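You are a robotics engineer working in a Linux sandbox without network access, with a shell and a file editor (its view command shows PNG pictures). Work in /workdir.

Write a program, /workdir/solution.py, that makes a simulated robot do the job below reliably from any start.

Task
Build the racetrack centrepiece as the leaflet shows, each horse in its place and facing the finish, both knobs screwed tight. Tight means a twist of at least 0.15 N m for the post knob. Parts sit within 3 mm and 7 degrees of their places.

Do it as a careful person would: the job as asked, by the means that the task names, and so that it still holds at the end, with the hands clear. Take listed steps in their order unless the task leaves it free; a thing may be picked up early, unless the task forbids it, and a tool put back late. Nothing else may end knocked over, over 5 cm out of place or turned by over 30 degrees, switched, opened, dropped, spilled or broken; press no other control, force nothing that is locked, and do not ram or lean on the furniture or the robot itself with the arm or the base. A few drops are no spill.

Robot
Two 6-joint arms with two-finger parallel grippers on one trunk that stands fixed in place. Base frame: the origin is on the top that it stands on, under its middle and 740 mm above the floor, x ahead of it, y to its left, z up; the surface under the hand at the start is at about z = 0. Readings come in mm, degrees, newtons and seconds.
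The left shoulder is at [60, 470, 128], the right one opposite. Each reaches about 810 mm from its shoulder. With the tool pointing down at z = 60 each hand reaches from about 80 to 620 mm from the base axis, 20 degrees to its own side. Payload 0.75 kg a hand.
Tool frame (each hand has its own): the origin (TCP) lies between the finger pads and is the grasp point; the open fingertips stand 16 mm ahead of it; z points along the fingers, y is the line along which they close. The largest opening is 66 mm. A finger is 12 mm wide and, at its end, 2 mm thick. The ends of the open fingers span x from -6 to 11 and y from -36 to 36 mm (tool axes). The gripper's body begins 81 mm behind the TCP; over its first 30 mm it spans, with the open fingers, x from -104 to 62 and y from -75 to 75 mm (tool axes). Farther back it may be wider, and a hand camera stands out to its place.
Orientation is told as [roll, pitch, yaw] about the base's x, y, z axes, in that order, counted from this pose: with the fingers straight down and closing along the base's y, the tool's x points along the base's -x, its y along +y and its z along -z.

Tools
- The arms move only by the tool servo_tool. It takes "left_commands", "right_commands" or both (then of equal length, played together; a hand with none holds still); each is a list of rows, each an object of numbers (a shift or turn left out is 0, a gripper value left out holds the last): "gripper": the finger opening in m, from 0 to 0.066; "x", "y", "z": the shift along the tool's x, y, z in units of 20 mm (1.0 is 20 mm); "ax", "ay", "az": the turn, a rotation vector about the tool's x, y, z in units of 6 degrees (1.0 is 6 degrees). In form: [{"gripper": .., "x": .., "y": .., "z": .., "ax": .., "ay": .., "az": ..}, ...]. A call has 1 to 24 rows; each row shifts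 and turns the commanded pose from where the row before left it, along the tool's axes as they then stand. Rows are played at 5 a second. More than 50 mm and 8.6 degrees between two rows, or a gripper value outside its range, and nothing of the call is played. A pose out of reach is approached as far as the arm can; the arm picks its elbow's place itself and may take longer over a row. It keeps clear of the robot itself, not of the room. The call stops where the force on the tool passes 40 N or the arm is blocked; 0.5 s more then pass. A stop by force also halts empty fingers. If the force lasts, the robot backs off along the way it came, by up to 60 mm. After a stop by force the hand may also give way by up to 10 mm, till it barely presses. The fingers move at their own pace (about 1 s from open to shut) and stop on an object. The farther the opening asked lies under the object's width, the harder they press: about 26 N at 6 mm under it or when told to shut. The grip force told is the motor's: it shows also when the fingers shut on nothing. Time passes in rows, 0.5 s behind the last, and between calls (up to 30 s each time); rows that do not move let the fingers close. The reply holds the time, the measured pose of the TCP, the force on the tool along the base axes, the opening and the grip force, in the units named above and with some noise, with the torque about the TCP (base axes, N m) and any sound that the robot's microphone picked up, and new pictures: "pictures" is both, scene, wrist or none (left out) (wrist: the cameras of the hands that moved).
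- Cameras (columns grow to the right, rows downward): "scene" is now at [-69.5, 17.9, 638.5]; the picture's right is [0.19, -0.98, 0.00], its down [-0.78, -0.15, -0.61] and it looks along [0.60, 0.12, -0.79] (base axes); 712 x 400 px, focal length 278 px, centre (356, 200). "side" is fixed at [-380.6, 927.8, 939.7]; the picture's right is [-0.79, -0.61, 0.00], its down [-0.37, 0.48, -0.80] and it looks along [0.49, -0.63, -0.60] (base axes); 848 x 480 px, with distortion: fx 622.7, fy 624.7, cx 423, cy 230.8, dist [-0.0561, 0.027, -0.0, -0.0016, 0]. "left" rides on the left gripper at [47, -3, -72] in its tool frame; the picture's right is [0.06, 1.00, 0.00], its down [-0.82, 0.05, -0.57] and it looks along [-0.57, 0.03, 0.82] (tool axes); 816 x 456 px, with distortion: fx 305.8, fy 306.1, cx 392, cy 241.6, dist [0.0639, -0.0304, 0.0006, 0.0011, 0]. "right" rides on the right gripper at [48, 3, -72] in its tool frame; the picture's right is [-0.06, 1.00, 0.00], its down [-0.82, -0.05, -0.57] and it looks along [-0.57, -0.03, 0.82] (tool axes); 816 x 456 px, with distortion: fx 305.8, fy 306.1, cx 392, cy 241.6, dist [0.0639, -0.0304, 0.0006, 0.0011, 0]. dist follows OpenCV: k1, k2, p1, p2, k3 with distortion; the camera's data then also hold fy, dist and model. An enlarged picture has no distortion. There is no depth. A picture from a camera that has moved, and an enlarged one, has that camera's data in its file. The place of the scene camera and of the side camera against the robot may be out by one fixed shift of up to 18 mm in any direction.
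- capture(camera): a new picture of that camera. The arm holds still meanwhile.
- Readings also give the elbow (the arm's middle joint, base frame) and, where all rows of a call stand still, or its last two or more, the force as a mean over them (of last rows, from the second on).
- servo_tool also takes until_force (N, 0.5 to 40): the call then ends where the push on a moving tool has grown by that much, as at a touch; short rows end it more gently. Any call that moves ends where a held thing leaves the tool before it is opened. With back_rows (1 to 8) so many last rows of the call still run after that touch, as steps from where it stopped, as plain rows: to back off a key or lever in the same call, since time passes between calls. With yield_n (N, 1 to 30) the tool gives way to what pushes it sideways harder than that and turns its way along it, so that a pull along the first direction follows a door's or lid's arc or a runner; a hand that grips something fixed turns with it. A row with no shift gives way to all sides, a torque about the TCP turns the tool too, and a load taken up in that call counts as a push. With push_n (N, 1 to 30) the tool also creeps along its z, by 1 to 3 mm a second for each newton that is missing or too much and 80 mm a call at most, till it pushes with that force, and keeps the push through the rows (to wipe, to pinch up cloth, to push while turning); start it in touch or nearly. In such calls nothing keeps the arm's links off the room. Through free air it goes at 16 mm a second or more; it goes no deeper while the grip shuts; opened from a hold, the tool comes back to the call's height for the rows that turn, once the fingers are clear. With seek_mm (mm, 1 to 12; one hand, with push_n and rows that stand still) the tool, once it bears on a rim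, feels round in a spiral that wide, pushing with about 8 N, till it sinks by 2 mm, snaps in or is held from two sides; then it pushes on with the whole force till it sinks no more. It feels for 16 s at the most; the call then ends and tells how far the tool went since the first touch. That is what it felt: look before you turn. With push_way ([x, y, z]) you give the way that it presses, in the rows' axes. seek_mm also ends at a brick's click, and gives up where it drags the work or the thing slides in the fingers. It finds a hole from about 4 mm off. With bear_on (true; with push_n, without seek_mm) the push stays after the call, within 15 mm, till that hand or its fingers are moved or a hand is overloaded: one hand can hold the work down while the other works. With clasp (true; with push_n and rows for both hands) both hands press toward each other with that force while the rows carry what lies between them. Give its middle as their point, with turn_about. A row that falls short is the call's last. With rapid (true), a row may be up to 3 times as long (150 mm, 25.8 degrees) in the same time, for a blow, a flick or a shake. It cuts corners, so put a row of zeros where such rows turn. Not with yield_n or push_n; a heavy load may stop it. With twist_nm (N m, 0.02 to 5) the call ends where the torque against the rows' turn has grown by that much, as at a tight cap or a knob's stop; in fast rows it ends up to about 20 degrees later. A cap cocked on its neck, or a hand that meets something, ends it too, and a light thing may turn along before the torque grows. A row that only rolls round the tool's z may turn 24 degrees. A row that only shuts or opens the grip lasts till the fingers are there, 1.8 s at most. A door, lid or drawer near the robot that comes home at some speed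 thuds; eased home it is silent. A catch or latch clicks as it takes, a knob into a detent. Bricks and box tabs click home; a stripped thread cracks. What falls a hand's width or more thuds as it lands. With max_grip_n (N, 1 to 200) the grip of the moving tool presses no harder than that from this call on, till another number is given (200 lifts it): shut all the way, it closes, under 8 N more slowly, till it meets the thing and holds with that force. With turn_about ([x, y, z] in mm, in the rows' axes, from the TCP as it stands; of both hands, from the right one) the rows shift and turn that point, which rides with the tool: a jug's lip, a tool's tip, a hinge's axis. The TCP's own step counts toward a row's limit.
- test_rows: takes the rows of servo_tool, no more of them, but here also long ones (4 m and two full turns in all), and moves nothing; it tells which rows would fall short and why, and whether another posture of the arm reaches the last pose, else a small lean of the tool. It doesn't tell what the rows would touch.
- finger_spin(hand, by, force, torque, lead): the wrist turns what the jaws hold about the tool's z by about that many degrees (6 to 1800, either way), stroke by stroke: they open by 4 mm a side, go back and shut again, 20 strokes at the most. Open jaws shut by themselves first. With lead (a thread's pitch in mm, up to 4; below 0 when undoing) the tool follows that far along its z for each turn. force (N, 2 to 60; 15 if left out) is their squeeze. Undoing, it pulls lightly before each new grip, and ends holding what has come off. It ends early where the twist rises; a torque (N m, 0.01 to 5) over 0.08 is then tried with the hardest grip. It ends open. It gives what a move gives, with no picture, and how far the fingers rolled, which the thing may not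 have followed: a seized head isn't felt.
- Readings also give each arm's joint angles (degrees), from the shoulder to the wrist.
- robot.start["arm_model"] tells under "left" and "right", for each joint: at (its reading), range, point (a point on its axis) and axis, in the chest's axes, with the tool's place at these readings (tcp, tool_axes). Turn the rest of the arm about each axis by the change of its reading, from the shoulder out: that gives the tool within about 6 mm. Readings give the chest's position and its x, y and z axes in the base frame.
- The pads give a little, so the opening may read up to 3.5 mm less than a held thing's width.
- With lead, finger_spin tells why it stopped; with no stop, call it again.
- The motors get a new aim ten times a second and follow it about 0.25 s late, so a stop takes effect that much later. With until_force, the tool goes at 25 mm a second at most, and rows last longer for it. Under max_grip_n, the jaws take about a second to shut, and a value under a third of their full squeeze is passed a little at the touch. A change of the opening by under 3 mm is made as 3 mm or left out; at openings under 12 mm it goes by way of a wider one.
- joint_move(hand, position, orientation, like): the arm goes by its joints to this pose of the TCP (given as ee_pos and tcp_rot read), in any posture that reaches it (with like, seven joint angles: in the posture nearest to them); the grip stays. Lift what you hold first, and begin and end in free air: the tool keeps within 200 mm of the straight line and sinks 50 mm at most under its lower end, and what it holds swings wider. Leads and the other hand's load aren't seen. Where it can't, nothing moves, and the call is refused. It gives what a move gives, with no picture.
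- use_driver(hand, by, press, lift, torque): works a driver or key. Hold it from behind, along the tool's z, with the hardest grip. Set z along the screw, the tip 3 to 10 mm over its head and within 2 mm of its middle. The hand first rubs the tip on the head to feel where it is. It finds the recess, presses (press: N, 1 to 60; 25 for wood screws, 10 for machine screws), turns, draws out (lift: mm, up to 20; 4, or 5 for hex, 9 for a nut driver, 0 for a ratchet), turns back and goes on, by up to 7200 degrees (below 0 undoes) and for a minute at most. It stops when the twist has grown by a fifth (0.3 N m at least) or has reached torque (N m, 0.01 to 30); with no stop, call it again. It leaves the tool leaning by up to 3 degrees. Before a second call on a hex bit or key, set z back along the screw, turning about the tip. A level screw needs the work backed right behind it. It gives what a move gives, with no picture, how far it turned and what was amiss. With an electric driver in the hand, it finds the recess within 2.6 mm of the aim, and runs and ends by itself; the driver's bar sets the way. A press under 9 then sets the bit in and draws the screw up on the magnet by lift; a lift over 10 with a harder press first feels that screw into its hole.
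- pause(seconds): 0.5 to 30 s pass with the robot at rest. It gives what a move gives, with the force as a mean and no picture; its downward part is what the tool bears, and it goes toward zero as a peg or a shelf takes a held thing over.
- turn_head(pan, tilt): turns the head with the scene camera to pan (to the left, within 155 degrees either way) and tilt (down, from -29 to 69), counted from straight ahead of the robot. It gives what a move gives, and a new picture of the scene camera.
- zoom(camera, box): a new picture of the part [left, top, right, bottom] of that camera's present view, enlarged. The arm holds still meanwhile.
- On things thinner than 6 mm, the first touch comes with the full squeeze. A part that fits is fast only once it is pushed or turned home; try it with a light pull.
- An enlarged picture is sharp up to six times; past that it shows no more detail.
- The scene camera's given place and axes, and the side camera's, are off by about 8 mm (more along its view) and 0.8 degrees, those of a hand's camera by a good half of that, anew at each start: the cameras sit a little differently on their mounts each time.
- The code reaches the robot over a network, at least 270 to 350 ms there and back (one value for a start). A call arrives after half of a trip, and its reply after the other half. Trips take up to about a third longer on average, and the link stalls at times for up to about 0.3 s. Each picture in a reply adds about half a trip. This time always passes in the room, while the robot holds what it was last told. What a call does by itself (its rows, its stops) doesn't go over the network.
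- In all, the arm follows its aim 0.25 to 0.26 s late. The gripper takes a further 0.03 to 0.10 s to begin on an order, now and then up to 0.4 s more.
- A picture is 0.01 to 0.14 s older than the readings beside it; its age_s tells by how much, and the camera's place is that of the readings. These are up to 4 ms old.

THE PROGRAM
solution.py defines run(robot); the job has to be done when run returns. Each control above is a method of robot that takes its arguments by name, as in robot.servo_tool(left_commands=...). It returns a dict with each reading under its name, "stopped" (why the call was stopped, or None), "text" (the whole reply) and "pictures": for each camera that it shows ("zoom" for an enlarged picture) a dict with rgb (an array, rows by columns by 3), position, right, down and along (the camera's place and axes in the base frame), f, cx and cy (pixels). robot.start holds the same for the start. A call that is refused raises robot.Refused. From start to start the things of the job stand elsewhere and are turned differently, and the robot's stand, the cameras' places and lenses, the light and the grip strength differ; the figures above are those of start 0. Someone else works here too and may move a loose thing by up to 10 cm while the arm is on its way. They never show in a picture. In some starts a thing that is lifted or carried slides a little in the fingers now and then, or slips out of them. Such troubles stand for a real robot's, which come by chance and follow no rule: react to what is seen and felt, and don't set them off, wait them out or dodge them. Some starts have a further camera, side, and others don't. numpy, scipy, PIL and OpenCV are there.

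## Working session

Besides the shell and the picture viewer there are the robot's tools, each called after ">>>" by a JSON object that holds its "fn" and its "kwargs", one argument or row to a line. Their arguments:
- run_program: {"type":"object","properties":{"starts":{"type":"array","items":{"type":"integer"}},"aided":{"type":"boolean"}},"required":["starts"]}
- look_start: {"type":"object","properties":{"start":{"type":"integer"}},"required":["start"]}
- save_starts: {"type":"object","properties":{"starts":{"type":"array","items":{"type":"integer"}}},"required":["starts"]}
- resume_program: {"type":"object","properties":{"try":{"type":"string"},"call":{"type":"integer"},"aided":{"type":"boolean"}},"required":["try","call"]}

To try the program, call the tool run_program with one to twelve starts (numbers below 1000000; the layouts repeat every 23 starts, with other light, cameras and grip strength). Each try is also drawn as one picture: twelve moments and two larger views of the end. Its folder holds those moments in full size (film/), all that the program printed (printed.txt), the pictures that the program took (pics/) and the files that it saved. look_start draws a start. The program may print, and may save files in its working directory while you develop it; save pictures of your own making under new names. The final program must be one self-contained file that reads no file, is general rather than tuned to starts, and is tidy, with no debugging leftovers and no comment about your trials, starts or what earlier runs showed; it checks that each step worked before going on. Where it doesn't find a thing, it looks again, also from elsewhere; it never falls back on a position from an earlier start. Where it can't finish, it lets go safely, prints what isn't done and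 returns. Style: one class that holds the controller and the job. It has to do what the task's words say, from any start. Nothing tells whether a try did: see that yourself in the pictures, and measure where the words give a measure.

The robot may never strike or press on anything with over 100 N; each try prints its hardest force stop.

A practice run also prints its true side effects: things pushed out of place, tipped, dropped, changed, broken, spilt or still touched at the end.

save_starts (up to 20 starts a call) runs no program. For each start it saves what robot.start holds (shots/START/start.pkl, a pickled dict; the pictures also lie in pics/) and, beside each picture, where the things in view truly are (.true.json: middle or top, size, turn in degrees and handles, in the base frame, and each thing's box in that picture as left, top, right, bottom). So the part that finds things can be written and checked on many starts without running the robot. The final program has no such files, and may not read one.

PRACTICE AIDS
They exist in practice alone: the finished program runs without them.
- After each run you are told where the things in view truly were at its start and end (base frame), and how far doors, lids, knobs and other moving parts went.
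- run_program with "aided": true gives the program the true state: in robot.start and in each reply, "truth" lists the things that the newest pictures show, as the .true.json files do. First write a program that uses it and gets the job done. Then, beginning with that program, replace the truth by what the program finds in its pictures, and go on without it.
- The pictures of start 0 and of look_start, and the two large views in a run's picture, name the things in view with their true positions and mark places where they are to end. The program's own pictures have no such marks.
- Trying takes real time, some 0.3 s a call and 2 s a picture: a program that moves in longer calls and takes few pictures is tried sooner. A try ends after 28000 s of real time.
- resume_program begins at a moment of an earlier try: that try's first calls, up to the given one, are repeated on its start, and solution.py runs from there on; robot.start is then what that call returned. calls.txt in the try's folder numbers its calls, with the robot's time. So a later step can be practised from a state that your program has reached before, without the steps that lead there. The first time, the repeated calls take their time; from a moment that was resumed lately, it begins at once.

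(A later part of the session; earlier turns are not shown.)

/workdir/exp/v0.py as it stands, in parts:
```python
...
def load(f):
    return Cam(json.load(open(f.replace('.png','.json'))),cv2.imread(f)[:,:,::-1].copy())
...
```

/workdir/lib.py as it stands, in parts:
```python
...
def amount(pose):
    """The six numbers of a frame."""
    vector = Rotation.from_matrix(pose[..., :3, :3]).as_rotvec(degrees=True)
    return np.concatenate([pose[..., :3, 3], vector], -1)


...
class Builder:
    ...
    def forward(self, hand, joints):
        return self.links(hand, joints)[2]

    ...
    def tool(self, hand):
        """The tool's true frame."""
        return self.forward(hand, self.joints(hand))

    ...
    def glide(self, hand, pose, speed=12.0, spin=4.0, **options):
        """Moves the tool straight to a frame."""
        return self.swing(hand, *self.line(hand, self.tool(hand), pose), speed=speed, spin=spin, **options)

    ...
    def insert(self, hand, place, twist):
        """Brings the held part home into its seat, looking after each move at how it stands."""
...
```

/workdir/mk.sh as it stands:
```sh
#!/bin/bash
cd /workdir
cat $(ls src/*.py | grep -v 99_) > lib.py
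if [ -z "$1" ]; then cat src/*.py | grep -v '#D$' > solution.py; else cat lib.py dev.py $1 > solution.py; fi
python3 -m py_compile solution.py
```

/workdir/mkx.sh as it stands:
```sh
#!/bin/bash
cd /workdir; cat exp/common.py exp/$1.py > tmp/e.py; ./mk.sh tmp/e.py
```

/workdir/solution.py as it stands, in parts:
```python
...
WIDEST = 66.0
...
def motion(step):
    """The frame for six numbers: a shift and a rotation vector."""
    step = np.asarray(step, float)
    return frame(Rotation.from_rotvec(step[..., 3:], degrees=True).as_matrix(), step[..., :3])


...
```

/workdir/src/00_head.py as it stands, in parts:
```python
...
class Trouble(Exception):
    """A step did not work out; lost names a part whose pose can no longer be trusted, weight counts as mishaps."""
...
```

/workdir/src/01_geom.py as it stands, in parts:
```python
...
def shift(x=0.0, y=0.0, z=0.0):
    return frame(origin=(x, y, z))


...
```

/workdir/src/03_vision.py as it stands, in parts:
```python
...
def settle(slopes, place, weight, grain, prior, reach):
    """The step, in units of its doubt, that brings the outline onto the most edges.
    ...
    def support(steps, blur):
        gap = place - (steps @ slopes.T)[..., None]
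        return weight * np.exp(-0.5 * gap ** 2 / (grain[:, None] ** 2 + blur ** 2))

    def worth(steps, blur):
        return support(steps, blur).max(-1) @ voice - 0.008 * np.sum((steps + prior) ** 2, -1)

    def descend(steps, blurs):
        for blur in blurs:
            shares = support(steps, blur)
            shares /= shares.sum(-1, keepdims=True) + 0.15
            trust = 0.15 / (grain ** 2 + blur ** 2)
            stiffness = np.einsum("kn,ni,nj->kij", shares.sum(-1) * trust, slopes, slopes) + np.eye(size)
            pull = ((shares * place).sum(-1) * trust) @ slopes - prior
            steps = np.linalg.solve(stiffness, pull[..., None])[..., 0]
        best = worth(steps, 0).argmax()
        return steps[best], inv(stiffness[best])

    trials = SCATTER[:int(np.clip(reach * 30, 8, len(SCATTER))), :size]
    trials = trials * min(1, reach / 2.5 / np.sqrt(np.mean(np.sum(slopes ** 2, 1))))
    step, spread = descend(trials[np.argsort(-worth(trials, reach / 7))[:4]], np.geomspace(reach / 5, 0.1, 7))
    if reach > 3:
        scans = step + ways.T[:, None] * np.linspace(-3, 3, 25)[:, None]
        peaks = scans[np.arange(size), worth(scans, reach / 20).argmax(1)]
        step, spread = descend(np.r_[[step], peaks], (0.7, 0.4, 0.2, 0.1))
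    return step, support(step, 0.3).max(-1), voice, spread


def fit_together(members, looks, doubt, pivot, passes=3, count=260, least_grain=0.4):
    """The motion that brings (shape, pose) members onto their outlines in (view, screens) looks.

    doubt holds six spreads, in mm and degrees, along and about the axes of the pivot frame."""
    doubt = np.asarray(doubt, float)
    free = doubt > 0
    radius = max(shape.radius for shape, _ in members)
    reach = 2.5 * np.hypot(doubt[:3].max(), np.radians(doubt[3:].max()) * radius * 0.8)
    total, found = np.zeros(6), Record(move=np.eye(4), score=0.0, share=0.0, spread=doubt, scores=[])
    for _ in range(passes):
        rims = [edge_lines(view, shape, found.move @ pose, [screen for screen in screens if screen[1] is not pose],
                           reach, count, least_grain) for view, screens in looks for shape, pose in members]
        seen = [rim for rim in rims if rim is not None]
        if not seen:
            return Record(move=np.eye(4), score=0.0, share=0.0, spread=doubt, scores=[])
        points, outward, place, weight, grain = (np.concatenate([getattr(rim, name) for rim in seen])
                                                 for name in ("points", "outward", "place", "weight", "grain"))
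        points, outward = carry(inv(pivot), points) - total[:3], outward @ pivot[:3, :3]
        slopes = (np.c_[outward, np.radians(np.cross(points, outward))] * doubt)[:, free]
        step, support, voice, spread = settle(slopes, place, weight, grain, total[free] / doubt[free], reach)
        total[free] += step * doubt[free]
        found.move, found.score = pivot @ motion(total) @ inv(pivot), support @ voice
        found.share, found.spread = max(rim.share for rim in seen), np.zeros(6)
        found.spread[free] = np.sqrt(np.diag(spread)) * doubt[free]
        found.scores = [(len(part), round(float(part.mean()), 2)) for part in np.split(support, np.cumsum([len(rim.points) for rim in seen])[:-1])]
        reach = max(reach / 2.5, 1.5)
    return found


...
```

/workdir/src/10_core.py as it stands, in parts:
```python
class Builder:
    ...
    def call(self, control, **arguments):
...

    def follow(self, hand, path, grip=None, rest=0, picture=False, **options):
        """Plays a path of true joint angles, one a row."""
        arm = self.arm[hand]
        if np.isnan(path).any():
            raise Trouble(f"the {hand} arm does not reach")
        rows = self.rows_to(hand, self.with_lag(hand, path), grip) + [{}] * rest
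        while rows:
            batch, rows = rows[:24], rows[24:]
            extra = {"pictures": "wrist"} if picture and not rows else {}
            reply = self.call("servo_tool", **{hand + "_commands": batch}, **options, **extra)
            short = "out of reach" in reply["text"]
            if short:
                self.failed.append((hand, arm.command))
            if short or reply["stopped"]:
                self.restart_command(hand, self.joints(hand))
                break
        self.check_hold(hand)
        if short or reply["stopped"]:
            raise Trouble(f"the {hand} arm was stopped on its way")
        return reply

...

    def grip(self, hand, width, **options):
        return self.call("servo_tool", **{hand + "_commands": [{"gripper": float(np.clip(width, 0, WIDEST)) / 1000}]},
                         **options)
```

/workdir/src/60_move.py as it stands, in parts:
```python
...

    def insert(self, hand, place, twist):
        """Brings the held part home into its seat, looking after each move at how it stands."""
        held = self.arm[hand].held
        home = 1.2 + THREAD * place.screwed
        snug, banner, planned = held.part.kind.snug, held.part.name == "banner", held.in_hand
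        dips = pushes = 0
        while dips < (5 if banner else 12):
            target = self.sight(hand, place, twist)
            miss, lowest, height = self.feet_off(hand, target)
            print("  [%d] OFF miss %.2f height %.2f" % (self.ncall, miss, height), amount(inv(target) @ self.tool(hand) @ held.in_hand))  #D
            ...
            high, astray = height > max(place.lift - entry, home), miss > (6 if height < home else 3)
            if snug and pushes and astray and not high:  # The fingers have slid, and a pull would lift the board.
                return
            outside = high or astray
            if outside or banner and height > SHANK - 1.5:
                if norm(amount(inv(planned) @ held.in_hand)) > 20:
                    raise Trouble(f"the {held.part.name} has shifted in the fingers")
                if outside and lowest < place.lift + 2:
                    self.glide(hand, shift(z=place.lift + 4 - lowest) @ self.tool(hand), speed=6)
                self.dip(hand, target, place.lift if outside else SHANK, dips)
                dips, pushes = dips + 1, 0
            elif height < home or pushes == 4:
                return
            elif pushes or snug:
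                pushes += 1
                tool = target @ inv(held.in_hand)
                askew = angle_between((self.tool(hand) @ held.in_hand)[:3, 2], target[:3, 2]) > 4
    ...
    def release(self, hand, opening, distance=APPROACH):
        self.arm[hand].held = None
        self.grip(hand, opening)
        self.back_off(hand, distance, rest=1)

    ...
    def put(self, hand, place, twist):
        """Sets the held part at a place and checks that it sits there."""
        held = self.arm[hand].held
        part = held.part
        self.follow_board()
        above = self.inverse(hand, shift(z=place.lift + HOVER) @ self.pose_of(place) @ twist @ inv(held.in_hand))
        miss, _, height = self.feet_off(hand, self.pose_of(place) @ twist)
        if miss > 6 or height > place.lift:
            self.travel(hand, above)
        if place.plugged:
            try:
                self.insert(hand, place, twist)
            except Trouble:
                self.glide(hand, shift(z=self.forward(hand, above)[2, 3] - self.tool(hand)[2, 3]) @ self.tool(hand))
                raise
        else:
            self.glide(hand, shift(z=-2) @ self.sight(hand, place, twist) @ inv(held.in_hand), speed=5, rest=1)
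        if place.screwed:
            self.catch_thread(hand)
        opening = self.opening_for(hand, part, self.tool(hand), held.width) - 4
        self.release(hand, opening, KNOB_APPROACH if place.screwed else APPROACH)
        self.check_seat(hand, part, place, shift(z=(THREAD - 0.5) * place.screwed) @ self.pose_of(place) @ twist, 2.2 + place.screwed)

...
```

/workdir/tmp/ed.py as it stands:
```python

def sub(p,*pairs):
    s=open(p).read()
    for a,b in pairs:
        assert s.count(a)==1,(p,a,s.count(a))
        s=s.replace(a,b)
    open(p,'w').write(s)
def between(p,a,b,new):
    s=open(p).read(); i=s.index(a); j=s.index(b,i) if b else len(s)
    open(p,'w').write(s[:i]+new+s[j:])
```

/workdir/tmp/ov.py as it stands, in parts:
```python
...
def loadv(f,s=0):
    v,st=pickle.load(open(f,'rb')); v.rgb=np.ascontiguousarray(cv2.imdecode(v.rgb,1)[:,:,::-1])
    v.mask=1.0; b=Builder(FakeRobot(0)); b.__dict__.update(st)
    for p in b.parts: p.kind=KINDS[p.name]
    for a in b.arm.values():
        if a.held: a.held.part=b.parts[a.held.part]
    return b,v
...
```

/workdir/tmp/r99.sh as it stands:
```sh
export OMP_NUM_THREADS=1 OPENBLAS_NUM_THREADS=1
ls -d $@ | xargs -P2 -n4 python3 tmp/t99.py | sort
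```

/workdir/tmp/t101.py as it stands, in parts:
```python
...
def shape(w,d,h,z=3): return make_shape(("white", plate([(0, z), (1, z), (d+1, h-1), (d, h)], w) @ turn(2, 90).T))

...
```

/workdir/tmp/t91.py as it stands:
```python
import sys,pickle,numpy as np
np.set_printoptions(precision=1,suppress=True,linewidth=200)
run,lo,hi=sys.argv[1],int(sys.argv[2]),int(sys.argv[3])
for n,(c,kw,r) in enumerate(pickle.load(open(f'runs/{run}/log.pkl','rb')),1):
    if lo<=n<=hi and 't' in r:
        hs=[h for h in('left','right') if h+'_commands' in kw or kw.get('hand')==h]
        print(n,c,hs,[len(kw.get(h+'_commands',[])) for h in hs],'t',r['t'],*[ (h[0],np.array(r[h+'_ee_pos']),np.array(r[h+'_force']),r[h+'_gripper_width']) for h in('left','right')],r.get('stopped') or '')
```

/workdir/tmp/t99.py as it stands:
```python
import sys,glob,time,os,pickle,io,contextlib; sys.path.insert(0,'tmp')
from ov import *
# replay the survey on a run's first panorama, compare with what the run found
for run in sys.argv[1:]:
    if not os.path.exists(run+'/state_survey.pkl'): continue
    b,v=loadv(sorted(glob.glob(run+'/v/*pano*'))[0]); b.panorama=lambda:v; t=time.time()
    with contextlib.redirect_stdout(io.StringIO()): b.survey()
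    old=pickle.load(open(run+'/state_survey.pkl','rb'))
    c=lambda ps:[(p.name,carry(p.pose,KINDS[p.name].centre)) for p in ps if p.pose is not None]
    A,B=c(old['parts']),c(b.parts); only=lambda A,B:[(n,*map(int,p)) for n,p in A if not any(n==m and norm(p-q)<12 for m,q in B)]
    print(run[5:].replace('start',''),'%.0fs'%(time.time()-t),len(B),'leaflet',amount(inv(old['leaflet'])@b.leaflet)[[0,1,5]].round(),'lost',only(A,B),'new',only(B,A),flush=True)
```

View /workdir/tmp/a.png

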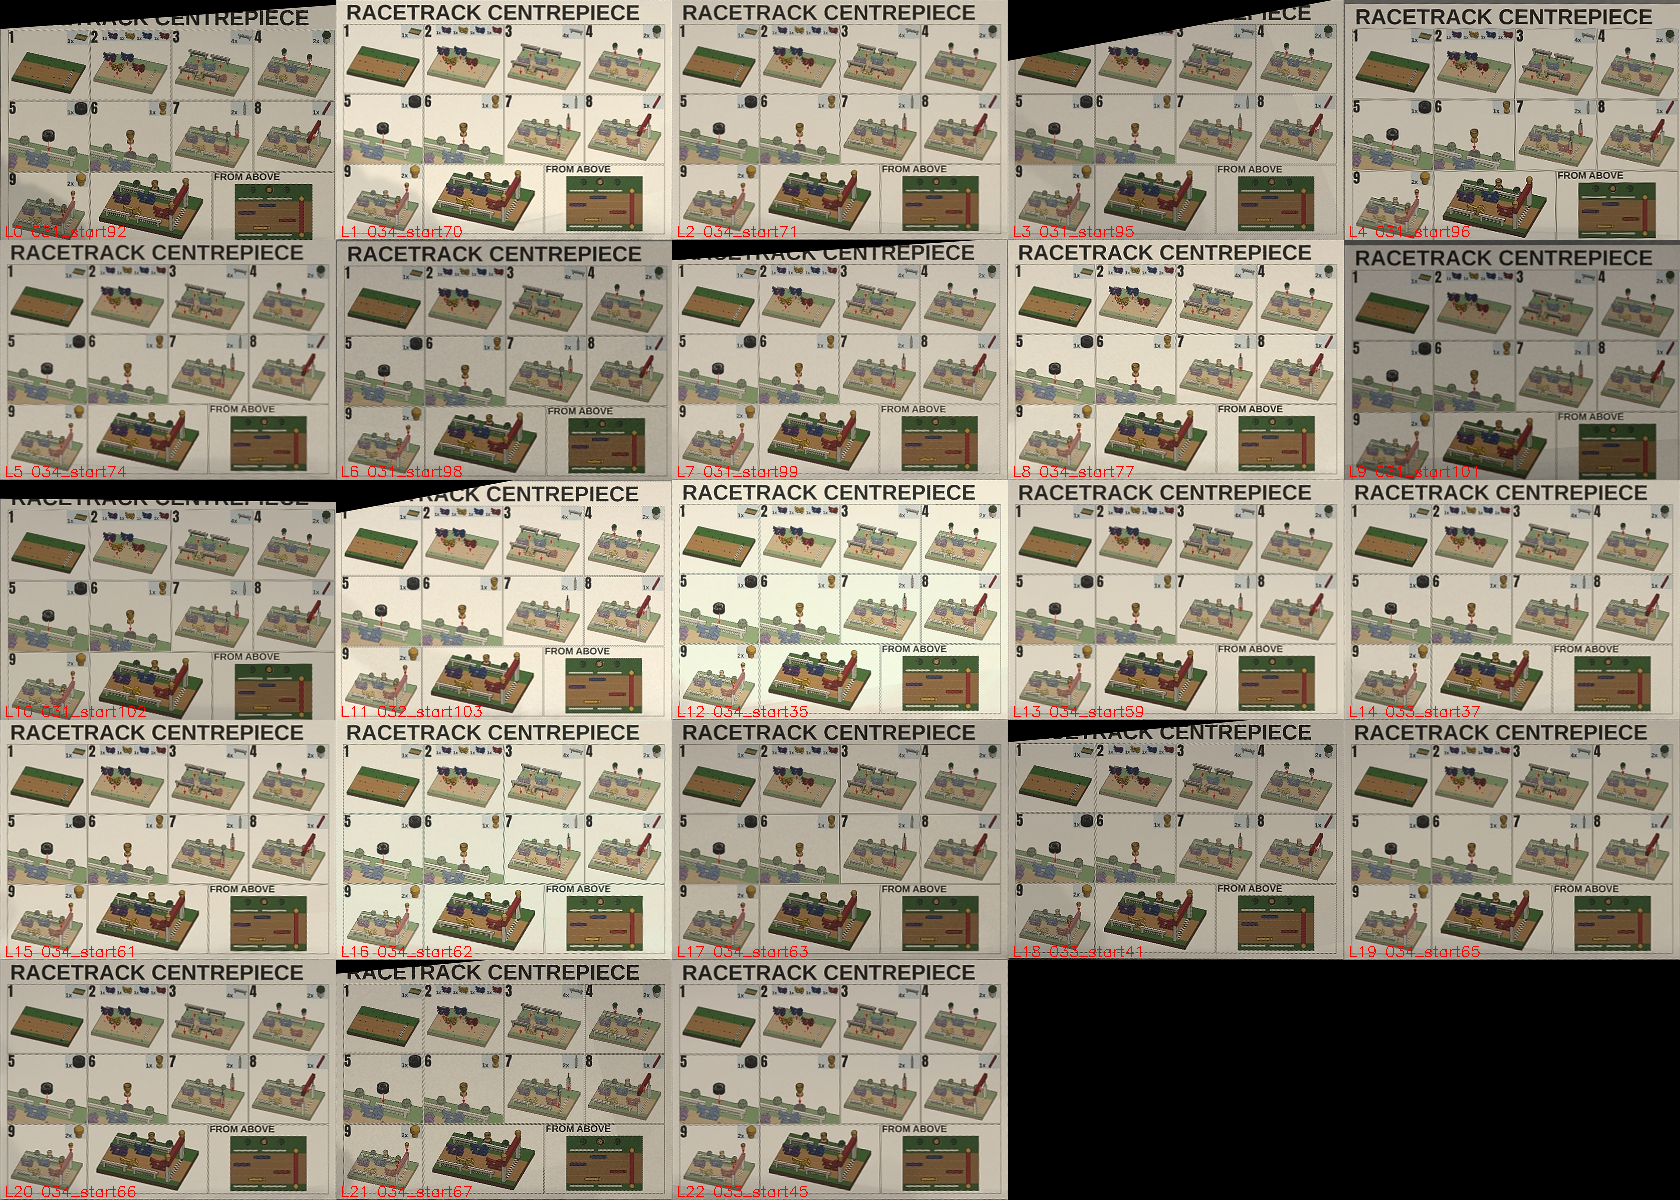

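```bash
cd /workdir && rm -f tmp/a.png; cat > tmp/t124.py <<'E'
import sys,glob,re,os; sys.path.insert(0,'tmp')
from ov import *
ims=[]
for r in sys.argv[1:]:
    f=sorted(glob.glob(f'runs/{r}/v/*zscene.pkl'))[-1]; _,v=loadv(f); im=v.rgb[:,:,::-1]; ims.append(cv2.resize(im,(800,int(800*im.shape[0]/im.shape[1]))))
h=min(i.shape[0] for i in ims); cv2.imwrite('tmp/a.png',np.hstack([i[:h] for i in ims]))
E
python3 tmp/t124.py 034_start66 034_start71
```

```text
(no output)
```

View /workdir/tmp/a.png

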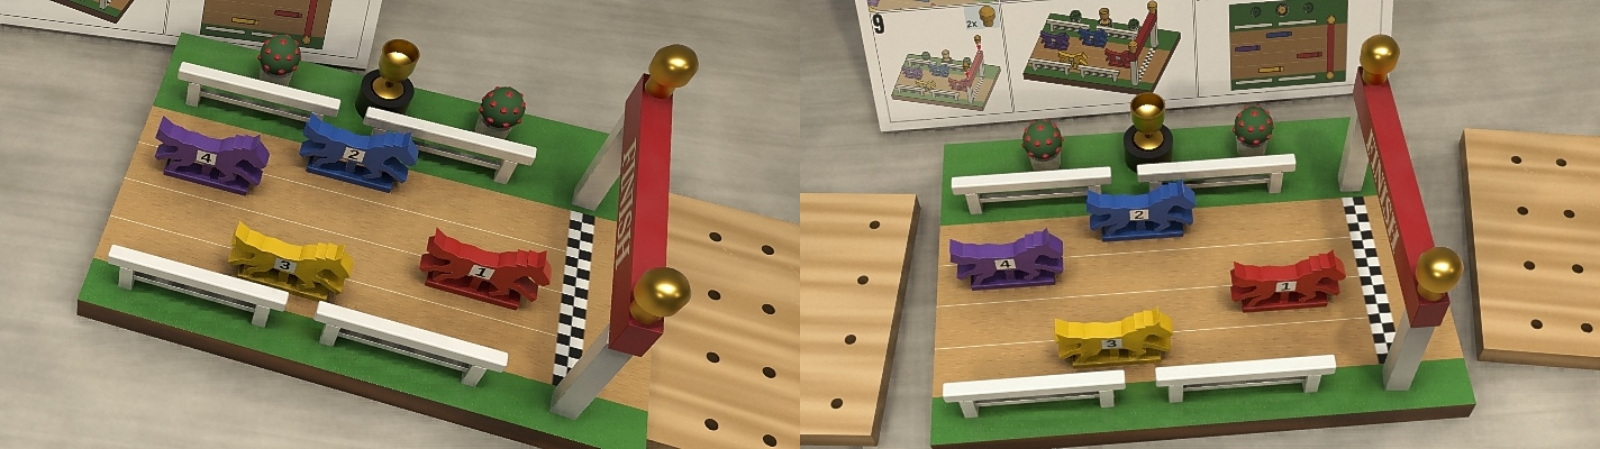

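```bash
cd /workdir && ls runs/034_start66 runs/034_start66/film; python3 - <<'E'
import sys,glob; sys.path.insert(0,'tmp')
from ov import *
np.set_printoptions(precision=1,suppress=True,linewidth=200)
last=None
for f in sorted(glob.glob('runs/034_start66/v/*zscene.pkl')):
    st=pickle.load(open(f,'rb'))[1]; x=np.r_[amount(st['board'])[[0,1,5]],np.ravel([amount(t)[[0,1,5]] for t in st['trays']])]
    if last is None or len(x)!=len(last) or np.abs(x-last).max()>5: print(f[-20:],x); last=x
E
python3 tmp/t91.py 034_start66 352 366 | cut -c1-220
```

```text
runs/034_start66:
calls.txt
film
film.png
log.pkl
log.txt
pics
printed.txt
solution.py
state_s1.pkl
state_s10.pkl
state_s11.pkl
state_s12.pkl
state_s13.pkl
state_s14.pkl
state_s15.pkl
state_s16.pkl
state_s17.pkl
state_s2.pkl
state_s3.pkl
state_s4.pkl
state_s5.pkl
state_s6.pkl
state_s7.pkl
state_s8.pkl
state_s9.pkl
state_survey.pkl
v

runs/034_start66/film:
00_0s.png
01_44s.png
02_92s.png
03_186s.png
04_289s.png
05_457s.png
06_701s.png
07_834s.png
08_1039s.png
09_1281s.png
10_1580s.png
11_1858s.png
66/v/0048_zscene.pkl [ 342.7 -102.   -94.9  331.5 -289.4   81.6  359.1  363.8   77.3]
66/v/0364_zscene.pkl [ 340.6 -298.2 -103.   331.5 -289.4   81.6  359.1  363.8   77.3]
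66/v/0466_zscene.pkl [ 343.  -297.4 -103.8  360.7  363.6   77.2  319.  -445.9   76.1]
66/v/0572_zscene.pkl [ 342.9 -297.4 -103.8  360.7  363.6   77.2  326.9 -447.8   76.1]
353 servo_tool ['right'] [6] t 562.2 ('l', array([324.3, 471.5, 279.6]), array([4.4, 1.6, 2.2]), 66.0) ('r', array([469.8, -36.8,  63.7]), array([ -3.2,  -2.4, -12.3]), 23.5) 
354 servo_tool ['right'] [17] t 564.2 ('l', array([323.7, 471.4, 279.4]), array([-1.6, -0.1, -2. ]), 66.0) ('r', array([ 482.9, -106. ,   40.9]), array([-5.6, -9.3, -4.1]), 23.5) stopped in row 6 (right hand): the arm wa
355 joint_move ['right'] [0] t 565.2 ('l', array([323.6, 471.5, 279.5]), array([-1.6, -1.1, -1.5]), 66.0) ('r', array([ 482.9, -105.8,   40.9]), array([ 1.9,  2.8, -1.7]), 23.5) 
356 servo_tool ['right'] [16] t 567.3 ('l', array([323.6, 471.4, 279.5]), array([-1.1, -0.5, -1.7]), 66.0) ('r', array([ 485. , -191.9,   39.8]), array([-7.9, -6.7, -4.6]), 23.1) stopped in row 6 (right hand): the arm wa
357 joint_move ['right'] [0] t 568.3 ('l', array([323.5, 471.5, 279.4]), array([-1. ,  0.2, -1.2]), 66.0) ('r', array([ 485.1, -191.1,   40. ]), array([4.6, 3.7, 0.9]), 23.1) 
358 servo_tool ['right'] [14] t 570.4 ('l', array([323.5, 471.5, 279.5]), array([-2.4, -0.4, -2. ]), 66.0) ('r', array([ 478.2, -259. ,   41.8]), array([-7.6, -8.4, -1.1]), 22.6) stopped in row 6 (right hand): the arm wa
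359 joint_move ['right'] [0] t 571.5 ('l', array([323.5, 471.5, 279.4]), array([-2.1, -1.5, -2. ]), 66.0) ('r', array([ 478.4, -258.9,   41.8]), array([ 1.3,  0.5, -1.1]), 22.4) 
360 servo_tool ['right'] [13] t 575.0 ('l', array([323.5, 471.5, 279.5]), array([-1.2,  0.2, -1.3]), 66.0) ('r', array([ 332.6, -468.1,  278.9]), array([4.5, 0.4, 2.2]), 22.4) 
361 joint_move ['right'] [0] t 576.1 ('l', array([323.5, 471.5, 279.5]), array([-2.2,  0.3, -1.6]), 66.0) ('r', array([ 331.7, -469.2,  278.6]), array([ 5.2, -0.6,  3.9]), 22.4) 
```

```bash
cd /workdir && cat > tmp/e1.py <<'E'
from ed import *
sub('src/60_move.py',
("""    def insert(self, hand, place, twist):
""","""    def draw_out(self, hand, height):
        \"\"\"Raises the held part from its seat; one that sticks is left in it, so that the board is not carried off.\"\"\"
        held, start = self.arm[hand].held, self.tool(hand)
        self.glide(hand, shift(z=max(height, 0)) @ start, speed=6)
        print("  draw %.1f %.1f" % (height, (self.tool(hand) - start)[2, 3]))  #D
        if held and held.part.kind.snug and (self.tool(hand) - start)[2, 3] < height - 7:
            self.glide(hand, start, speed=6, rest=1)
            held.part.last = start @ held.in_hand
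            self.release(hand, held.width + 12)
            raise Trouble(f"the {held.part.name} sticks", lost=held.part)

    def insert(self, hand, place, twist):
"""),
("self.glide(hand, shift(z=place.lift + 4 - lowest) @ self.tool(hand), speed=6)","self.draw_out(hand, place.lift + 4 - lowest)"),
("self.glide(hand, shift(z=self.forward(hand, above)[2, 3] - self.tool(hand)[2, 3]) @ self.tool(hand))","self.draw_out(hand, (self.forward(hand, above) - self.tool(hand))[2, 3])"))
E
python3 tmp/e1.py && ./mkx.sh e9 && cat src/01_geom.py src/20_calib.py
```

```text
# ---------------------------------------------------------------- rigid motions (mm, degrees)

def frame(rotation=np.eye(3), origin=(0, 0, 0)):
    rotation = np.asarray(rotation, float)
    out = np.zeros(np.broadcast_shapes(rotation.shape[:-2], np.shape(origin)[:-1]) + (4, 4))
    out[..., :3, :3] = rotation
    out[..., :3, 3] = origin
    out[..., 3, 3] = 1
    return out


def turn(axis, degrees):
    """Rotation matrices about the x (0), y (1) or z (2) axis."""
    angle = np.radians(degrees)
    i, j = (axis + 1) % 3, (axis + 2) % 3
    out = np.zeros(np.shape(angle) + (3, 3))
    out[..., axis, axis] = 1
    out[..., i, i] = out[..., j, j] = np.cos(angle)
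    out[..., j, i] = np.sin(angle)
    out[..., i, j] = -np.sin(angle)
    return out


def shift(x=0.0, y=0.0, z=0.0):
    return frame(origin=(x, y, z))


def motion(step):
    """The frame for six numbers: a shift and a rotation vector."""
    step = np.asarray(step, float)
    return frame(Rotation.from_rotvec(step[..., 3:], degrees=True).as_matrix(), step[..., :3])


def amount(pose):
    """The six numbers of a frame."""
    vector = Rotation.from_matrix(pose[..., :3, :3]).as_rotvec(degrees=True)
    return np.concatenate([pose[..., :3, 3], vector], -1)


def carry(pose, points):
    return np.asarray(points, float) @ np.swapaxes(pose[..., :3, :3], -1, -2) + (
        pose[..., None, :3, 3] if pose.ndim > 2 else pose[:3, 3])


def unit(vector):
    vector = np.asarray(vector, float)
    return vector / np.maximum(norm(vector, axis=-1, keepdims=True), 1e-12)


def angle_between(a, b):
    return np.degrees(np.arccos(np.clip(np.sum(unit(a) * unit(b), -1), -1, 1)))


def heading(vector):
    return np.degrees(np.arctan2(vector[..., 1], vector[..., 0]))


def blend(start, end, shares):
    """Frames on the straight way between two frames."""
    return start @ motion(np.outer(shares, amount(inv(start) @ end)))


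def round_about(axis, grasp, angles):
    """The tool frames that a grasp takes at these angles, counted clockwise round a frame's z."""
    return axis @ frame(turn(2, -angles)) @ grasp


def row_between(start, end):
    """The servo_tool row that leads from one frame to another."""
    step = amount(inv(start) @ end) / (20, 20, 20, 6, 6, 6)
    return dict(zip(("x", "y", "z", "ax", "ay", "az"), map(float, step)))


# ---------------------------------------------------------------- cameras

def make_view(picture, pose, gains=1.0):
    """A picture with its lens; pixel centres lie at whole numbers. mask tells where to search it for parts."""
    return Record(rgb=np.clip(np.asarray(picture["rgb"]) * gains + 0.5, 0, 255).astype(np.uint8), pose=pose, mask=1.0,
                  focal=np.array([picture["f"], picture.get("fy", picture["f"])], float),
                  centre=np.array([picture["cx"], picture["cy"]]) - 0.5,
                  dist=np.array(picture.get("dist", np.zeros(5)), float))


def told_pose(picture):
    u, _, vt = np.linalg.svd(np.array([picture["right"], picture["down"], picture["along"]], float).T)
    return frame(u @ vt, picture["position"])


def project(view, points, pose=None):
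    pose = view.pose if pose is None else pose
    local = (np.asarray(points, float) - pose[:3, 3]) @ pose[:3, :3]
    depth = np.maximum(local[..., 2], 1e-3)
    x, y = local[..., 0] / depth, local[..., 1] / depth
    if view.dist.any():
        k1, k2, p1, p2, k3 = view.dist
        r2 = np.minimum(x * x + y * y, 2.6)
        gain = 1 + r2 * (k1 + r2 * (k2 + r2 * k3))
        x, y = (x * gain + 2 * p1 * x * y + p2 * (r2 + 2 * x * x),
                y * gain + 2 * p2 * x * y + p1 * (r2 + 2 * y * y))
    return np.stack([x, y], -1) * view.focal + view.centre


def sight(view, pixels):
    """Unit rays through pixels, in the base frame."""
    flat = (np.asarray(pixels, float).reshape(-1, 2) - view.centre) / view.focal
    if view.dist.any():
        flat = cv2.undistortPointsIter(flat[:, None], np.eye(3), view.dist, None, None, (1, 20, 0))[:, 0]
    return unit(np.c_[flat, np.ones(len(flat))] @ view.pose[:3, :3].T)


def onto_level(view, pixels, height):
    rays = sight(view, pixels)
    reach = (height - view.pose[2, 3]) / np.minimum(rays[:, 2], -1e-3)
    return view.pose[:3, 3] + rays * reach[:, None]


def sample(image, pixels):
    """Interpolated values of an image at pixels of any shape."""
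    flat = np.asarray(pixels, np.float32).reshape(-1, 2)
    count = len(flat)
    flat = np.pad(flat, ((0, -count % 256), (0, 0))).reshape(-1, 256, 2)
    values = cv2.remap(image, flat, None, cv2.INTER_LINEAR, borderMode=cv2.BORDER_REPLICATE)
    return values.reshape((-1,) + image.shape[2:])[:count].reshape(np.shape(pixels)[:-1] + image.shape[2:])


def in_picture(view, pixels, margin=0):
    size = np.array(view.rgb.shape[1::-1])
    return np.all((pixels >= margin) & (pixels <= size - 1 - margin), -1)


def dark_spots(rgb, widest=31):
    """Centres of small dark blobs on a lighter ground."""
    value = cv2.GaussianBlur(rgb.max(2).astype(np.float32), (0, 0), 0.6)
    ground = cv2.morphologyEx(value, cv2.MORPH_CLOSE, np.ones((widest, widest), np.uint8))
    mask = (value < 0.58 * ground) & (ground > 35)
    _, _, stats, centres = cv2.connectedComponentsWithStats(mask.astype(np.uint8))
    left, top, width, height, area = stats[1:].T
    keep = ((area > 6) & (area < widest * widest) & (area > 0.45 * width * height) & (left > 0) & (top > 0)
            & (left + width < rgb.shape[1]) & (top + height < rgb.shape[0]))
    return centres[1:][keep]

    # ------------------------------------------------------------ finding the board and calibrating on it

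    def scene_view(self, reply, key):
        picture = reply["pictures"][key]
        return make_view(picture, told_pose(picture) if self.scene_pose is None else self.scene_pose, self.gains["scene"])

    def hand_view(self, hand, picture):
        return make_view(picture, self.tool(hand) @ self.arm[hand].mount, self.gains[hand])

    def wrist_view(self, hand, reply=None):
        reply = reply if reply and hand in reply.get("pictures", {}) else self.call("capture", camera=hand)
        return self.hand_view(hand, reply["pictures"][hand])

    def zoom(self, camera, points, margin=1.15):
        """An enlarged picture that holds these points."""
        whole = self.overview if camera == "scene" else self.hand_view(camera, self.arm[camera].picture)
        pixels = project(whole, points)
        size = np.array(whole.rgb.shape[1::-1])
        half = np.clip((np.ptp(pixels, axis=0) * margin / size).max(), 1 / 6, 1) * size / 2
        middle = np.clip((pixels.min(0) + pixels.max(0)) / 2, half, size - half)
        box = np.r_[np.floor(middle - half), np.ceil(middle + half)].clip(0, np.r_[size, size])
        reply = self.call("zoom", camera=camera, box=[int(edge) for edge in box])
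        return make_view(reply["pictures"]["zoom"], whole.pose, self.gains[camera])

    def balance(self, camera):
        """Takes out a camera's colour cast, going by the table in front of the board."""
        spots = carry(self.board, skin(block(BOARD_X, (BOARD_Y[0] - 140, BOARD_Y[0] - 20), (-BOARD_HEIGHT, -BOARD_HEIGHT))))
        view = self.zoom(camera, spots)
        pixels = project(view, spots)
        colours = sample(view.rgb, pixels)
        colours = colours[in_picture(view, pixels) & (colours.min(1) > 70) & (colours.max(1) < 250)]
        if len(colours) > 0.2 * len(spots):
            self.gains[camera] = np.clip(self.gains[camera] * TABLE_COLOUR / np.median(colours / colours[:, 1:2], 0), 0.8, 1.25)
        print("  gains", camera, len(colours), len(spots), self.gains[camera])  #D

    def rough_board(self, view):
        """Lays the two green strips of the board over a whole scene picture."""
        red, green, blue = np.moveaxis(view.rgb.astype(np.float32), -1, 0)
        grass = cv2.GaussianBlur(((green - np.maximum(red, blue)) > 0.1 * (green + 20)).astype(np.float32), (0, 0), 1.2)
        x, y = (grid.ravel() for grid in np.meshgrid(np.arange(BOARD_X[0] - 30, BOARD_X[1] + 30, 14),
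                                                     np.arange(BOARD_Y[0] - 30, BOARD_Y[1] + 30, 10)))
        strips = ((x > BOARD_X[0]) & (x < BOARD_X[1]) & (y > BOARD_Y[0]) & (y < BOARD_Y[1]) & (np.abs(y) > TRACK_Y))
        spots = onto_level(view, np.argwhere(grass > 0.8)[:, ::-1], BOARD_HEIGHT) if (grass > 0.8).any() else []
        if len(spots) < 50:
            return None
        middle = (np.mean(BOARD_X), np.mean(BOARD_Y), 0)
        best = np.r_[np.median(spots, 0)[:2], 0]
        for reach, step, swing, swing_step in ((120, 20, 180, 12), (24, 6, 12, 3), (6, 2, 3, 1)):
            shifts = np.arange(-reach, reach + 1, step)
            trials = best + np.stack(np.meshgrid(shifts, shifts, np.arange(-swing, swing + 1, swing_step)), -1).reshape(-1, 3)
            poses = frame(turn(2, trials[:, 2]), np.c_[trials[:, :2], np.full(len(trials), BOARD_HEIGHT)]) @ shift(*np.negative(middle))
            scores = np.concatenate([sample(grass, project(view, carry(part, np.c_[x, y, 0 * x]))) @ (2.0 * strips - 1)
                                     for part in np.array_split(poses, 20)])
            best = trials[scores.argmax()]
        return poses[scores.argmax()] if scores.max() > 0.4 * strips.sum() else None

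    def camera_by_holes(self, view, slack, widest=31):
        """The camera's frame in the board's, from the holes in its picture; slack is the prediction's doubt in mm."""
        spots = dark_spots(view.rgb, widest)
        holes = carry(self.board, HOLES)
        if len(spots) < 6:
            return None
        seen = onto_level(view, spots, self.board[2, 3])[:, :2]
        spot, hole = np.nonzero(norm(seen[:, None] - holes[:, :2], axis=2) < slack)
        best = (0, None)
        for angle in np.linspace(-1, 1, 5) * slack / 8:
            for scale in 1 + np.linspace(-1, 1, 5) * slack / 450:
                laid = (holes[None, :, :2] - holes[hole, None, :2]) @ turn(2, angle)[:2, :2].T * scale + seen[spot, None]
                gaps = norm(laid[:, :, None] - seen, axis=3)
                scores = np.maximum(0, 1 - gaps.min(2) / 8).sum(1)
                if len(scores) and scores.max() > best[0]:
                    best = (scores.max(), gaps[scores.argmax()])
        if best[1] is None:
            return None
        gaps, limit, step = best[1], 7, np.zeros(6)
        for limit_after in (8, 4, 2, 1.2, 1.0):
            found = gaps.min(1) < limit
            if found.sum() < 5:
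                return None
            points, pixels = holes[found], spots[gaps.argmin(1)[found]]
            result = least_squares(lambda s: (project(view, points, view.pose @ motion(s)) - pixels).ravel(),
                                   step, loss="soft_l1", f_scale=0.3)
            step = result.x
            gaps, limit = norm(project(view, holes, view.pose @ motion(step))[:, None] - spots, axis=2), limit_after
        found = gaps.min(1) < limit
        if found.sum() < 8 or np.linalg.svd(holes[found] - holes[found].mean(0))[1][1] < 60:
            return None
        return Record(pose=inv(self.board) @ view.pose @ motion(step), doubt=0.3 ** 2 * inv(result.jac.T @ result.jac))

    def find_board(self):
        """Turns the head to the board and ties the scene camera to it."""
        for pan, tilt in ((None, None), (0, 55), (25, 55), (-25, 55), (0, 40), (0, 68)):
            self.scene_pose = None
            reply = self.call("capture", camera="scene") if pan is None else self.call("turn_head", pan=pan, tilt=tilt)
            view = self.scene_view(reply, "scene")
            self.board = self.rough_board(view)
            if self.board is None:
                continue
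            towards = carry(self.board, (-140, -40, 0)) - view.pose[:3, 3]
            self.overview = self.scene_view(self.call("turn_head", pan=float(heading(towards)), tilt=58.0), "scene")
            corners = [(x, y, 0) for x in BOARD_X for y in BOARD_Y]
            camera = self.camera_by_holes(self.zoom("scene", carry(self.board, corners), 1.05), 40, 21)
            if camera is not None:
                self.scene_on_board = camera.pose
                self.overview.pose = self.scene_pose = self.board @ self.scene_on_board
                return
        raise Trouble("the board was not found")

    def solve_calibration(self):
        """Fits joint offsets, sag, camera mounts and the board's place to all sightings of the board."""
        first = self.board
        doubt = np.r_[8, 8, 8, 1, np.tile([1, 1.2, 1.5, 4, 4, 4, 4, 4, 7, 0.4, 0.4, 0.4, 0.5, 0.5, 0.5], 2)]
        doubt[:4] = (40, 40, 0.7, 5)
        groups = {hand: [np.array(column) for column in zip(*[s[1:] for s in self.sightings if s[0] == hand])]
                  for hand in HANDS}

        def unpack(values):
            board = shift(z=BOARD_HEIGHT - first[2, 3]) @ first @ motion(np.r_[values[:3], 0, 0, values[3]])
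            return board, dict(zip(HANDS, values[4:].reshape(2, -1)))

        def misfit(values):
            board, arms = unpack(values)
            out = [values / doubt]
            for hand, own in arms.items():
                if groups[hand]:
                    motors, cameras, weights = groups[hand]
                    tools = self.forward(hand, motors + self.joint_error(hand, motors, own[:6], own[12:]))
                    gap = amount(inv(tools @ self.arm[hand].told_mount @ motion(own[6:12])) @ board @ cameras)
                    out.append((weights @ gap[..., None]).ravel())
            return np.concatenate(out)

        result = least_squares(misfit, np.zeros(len(doubt)), loss="soft_l1", f_scale=2.0, x_scale=doubt)
        self.board, arms = unpack(result.x)
        for hand, own in arms.items():
            arm = self.arm[hand]
            arm.offsets, arm.mount, arm.sag = own[:6], arm.told_mount @ motion(own[6:12]), own[12:]
        self.overview.pose = self.scene_pose = self.board @ self.scene_on_board
        return result

    def tool_frame(self, hand, point, lean=0.0, bearing=0.0, roll=0.0):
        """A tool frame at a point; the fingers lean towards a bearing counted from the arm's own line."""
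        along = heading(np.asarray(point, float) - self.arm[hand].shoulder)
        return frame(turn(2, along + bearing) @ turn(1, -lean) @ turn(2, roll - bearing) @ TOOL_DOWN, point)

    def parked(self, hand):
        """A posture beside the work in which the hand's camera watches the board, once that has been found."""
        arm = self.arm[hand]
        if self.board is None:
            return self.inverse(hand, self.tool_frame(hand, arm.shoulder * (1, 1, 0) + (270, 0, 300), 10))
        middle = carry(self.board, (-130, 0, 0))
        side = np.sign(arm.shoulder[1])
        point = np.array([330, side * max(abs(arm.shoulder[1]), side * middle[1] + 430), 280])
        lean = angle_between(middle - point - (0, 0, 70), (0, 0, -1)) - 40
        return self.inverse(hand, frame(turn(2, heading(middle - point)) @ turn(1, -lean) @ TOOL_DOWN, point))

    def park(self, hand):
        """Takes a hand out of the other's way and out of the scene camera's."""
        if np.abs(self.joints(hand) - self.parked(hand)).max() > 6:
            self.travel(hand, self.parked(hand), None if self.arm[hand].held else WIDEST)

    def wake(self, hand):
        """Draws the arm in from wherever it starts."""
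        parked = self.parked(hand)
        self.swing(hand, np.r_[self.joints(hand)[0], parked[1:]], parked, grip=WIDEST)
        self.restart_command(hand, parked)

    def note_sighting(self, hand, view):
        """Adds a hand camera's view of the board to the calibration."""
        camera = self.camera_by_holes(view, 50 if sum(s[0] == hand for s in self.sightings) < 2 else 25)
        if camera is not None:
            wobble = np.diag(np.square([0.5, 0.5, 0.5, 0.1, 0.1, 0.1]))
            self.sightings.append((hand, self.read_joints(hand), camera.pose, inv(np.linalg.cholesky(camera.doubt + wobble))))
            self.solve_calibration()
        print("  sighting", hand, None if camera is None else amount(inv(view.pose) @ self.board @ camera.pose), None if camera is None else amount(inv(self.tool(hand) @ self.arm[hand].mount) @ self.board @ camera.pose))  #D

    def calibrate(self, hand):
        """Looks at the board from a spread of postures, near and far."""
        arm = self.arm[hand]
        foot, side = arm.shoulder * (1, 1, 0), arm.side
        middle = carry(self.board, (-130, 0, 0))
        full, bearing = norm((middle - foot)[:2]), heading(middle - foot)
        postures = []
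        for short, aside, height, lean, way, roll in (
                (100, 0, 230, 0, 0, 0), (60, 0, 150, 20, 0, 50), (10, -4, 130, 25, 40, 110), (40, 5, 140, 25, 90, 20),
                (170, 3, 170, 0, 0, -20), (30, -5, 130, 25, -80, -60), (0, 0, 140, 30, -20, -120), (130, 0, 190, 25, 0, 0)):
            span = min(full - short, 525 + 160 * np.sin(np.radians(lean)) * np.cos(np.radians(way)))
            points = [foot + turn(2, bearing + aside) @ (span - less, 0, height) for less in range(0, 100, 10)]
            joints = self.inverse(hand, np.array([self.tool_frame(hand, point, lean, way * side, roll * side) for point in points]))
            postures.extend(joints[(joints[:, 2] - arm.bend > 25) & (joints[:, 4] > 22)][:1])
        for joints in postures:
            reply = self.swing(hand, joints, rest=1, picture=True)
            self.note_sighting(hand, self.wrist_view(hand, reply))
        self.swing(hand, self.parked(hand), rest=2)
        self.note_sighting(hand, self.zoom(hand, carry(self.board, HOLES)))
        if sum(sighting[0] == hand for sighting in self.sightings) < 4:
            raise Trouble(f"the {hand} hand's camera hardly saw the board")
```

```bash
cd /workdir && cat > tmp/e1.py <<'E'
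from ed import *
import re
sub('src/03_vision.py',
("""        best = worth(steps, 0).argmax()
        return steps[best], inv(stiffness[best])
""","""        return steps[worth(steps, 0).argmax()]
"""),
("    step, spread = descend(trials[","    step = descend(trials["),
("        step, spread = descend(np.r_","        step = descend(np.r_"),
("    return step, support(step, 0.3).max(-1), voice, spread","    return step, support(step, 0.3).max(-1), voice"),
("    total, found = np.zeros(6), Record(move=np.eye(4), score=0.0, share=0.0, spread=doubt, scores=[])","    total, found = np.zeros(6), Record(move=np.eye(4))"),
("            return Record(move=np.eye(4), score=0.0, share=0.0, spread=doubt, scores=[])\n","            return Record(move=np.eye(4), score=0.0, share=0.0, scores=[])  #D\n            return Record(move=np.eye(4), score=0.0, share=0.0)\n"),
("step, support, voice, spread = settle(","step, support, voice = settle("),
("""        found.move, found.score = pivot @ motion(total) @ inv(pivot), support @ voice
        found.share, found.spread = max(rim.share for rim in seen), np.zeros(6)
        found.spread[free] = np.sqrt(np.diag(spread)) * doubt[free]
""","""        found = Record(move=pivot @ motion(total) @ inv(pivot), score=support @ voice, share=max(rim.share for rim in seen))
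"""),
("for rim in seen])[:-1])]\n","for rim in seen])[:-1])]  #D\n"))
s=open('src/60_move.py').read(); s=re.sub(r', (fit|stud)\.spread(\[:\d\])?','',s); open('src/60_move.py','w').write(s)
sub('src/20_calib.py',("        return result\n",""),
("""        doubt = np.r_[8, 8, 8, 1, np.tile(""","""        doubt = np.r_[40, 40, 0.7, 5, np.tile("""),("        doubt[:4] = (40, 40, 0.7, 5)\n",""))
between('src/10_core.py','    def grip(self, hand, width, **options):',None,'') if 0 else 0
sub('src/10_core.py',("""    def grip(self, hand, width, **options):
        return self.call("servo_tool", **{hand + "_commands": [{"gripper": float(np.clip(width, 0, WIDEST)) / 1000}]},
                         **options)
""","""    def grip(self, hand, width):
        self.call("servo_tool", **{hand + "_commands": [{"gripper": float(np.clip(width, 0, WIDEST)) / 1000}]})
"""),
("def follow(self, hand, path, grip=None, rest=0, picture=False, **options):","def follow(self, hand, path, grip=None, rest=0, picture=False):"),
("batch}, **options, **extra)","batch}, **extra)"))
E
python3 tmp/e1.py && ./mk.sh && wc solution.py && grep -n "spread" solution.py | cut -c1-120; python3 - <<'E'
import ast,re,collections
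src=open('/workdir/solution.py').read(); t=ast.parse(src)
words=collections.Counter(re.findall(r'\w+',re.sub(r'""".*?"""|#.*','',src,flags=0)))
for n in ast.walk(t):
    if isinstance(n,(ast.FunctionDef,)):
        if words[n.name]<2: print('unused fn',n.name)
        loads={x.id for x in ast.walk(n) if isinstance(x,ast.Name) and isinstance(x.ctx,ast.Load)}
        stores={x.id for x in ast.walk(n) if isinstance(x,ast.Name) and isinstance(x.ctx,ast.Store)}|{a.arg for a in n.args.args}
        u=stores-loads-{'_'}
        if u: print(n.name,'unused',u)
for n in t.body:
    if isinstance(n,ast.Assign):
        for x in ast.walk(n.targets[0]):
            if isinstance(x,ast.Name) and words[x.id]<2: print('unused const',x.id)
attrs={x.attr for x in ast.walk(t) if isinstance(x,ast.Attribute) and isinstance(x.ctx,ast.Load)}
for n in ast.walk(t):
    if isinstance(n,ast.Call) and getattr(n.func,'id','')=='Record':
        for k in n.keywords:
            if k.arg and k.arg not in attrs: print('unused field',k.arg,n.lineno)
print(max(map(len,src.split('\n'))), sum(len(l)>130 for l in src.split('\n')), sum(len(l)>120 for l in src.split('\n')))
E
grep -n "until_force\|max_grip\|push_n\|twist_nm" solution.py
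```

```text
  2432  16348 137149 solution.py
481:# Hue (middle, spread), saturation (least, most) and value (least, most).
546:    (middle, spread), *ranges = PAINTS[paint]
547:    match = np.clip((spread - np.abs((hue - middle + 180) % 360 - 180)) / 8 + 0.5, 0, 1)
622:    doubt holds six spreads, in mm and degrees, along and about the axes of the pivot frame."""
1204:        """Looks at the board from a spread of postures, near and far."""
unused fn run
rough_board unused {'self'}
place_of unused {'self'}
142 20 80
```

```bash
cd /workdir && ./mkx.sh e9 && cat exp/e9.py && bash tmp/r99.sh runs/034_start35 2>&1 | tail -5 | cut -c1-200
```

```text
START=int(os.getcwd().split('start')[-1])
def main(b):
    if 'RESUME' not in globals():
        b.prepare()
        print('board',amount(b.board),len(b.sightings))
        b.checkpoint('survey'); print([p.name for p in b.parts if p.pose is None])
    b.build(); b.withdraw()
    print('left',[s[0] for s in b.unfinished()],'t',b.reading['t'],file=OUT)
034_35 32s 17 leaflet [-0.  0. -0.] lost [] new []
```

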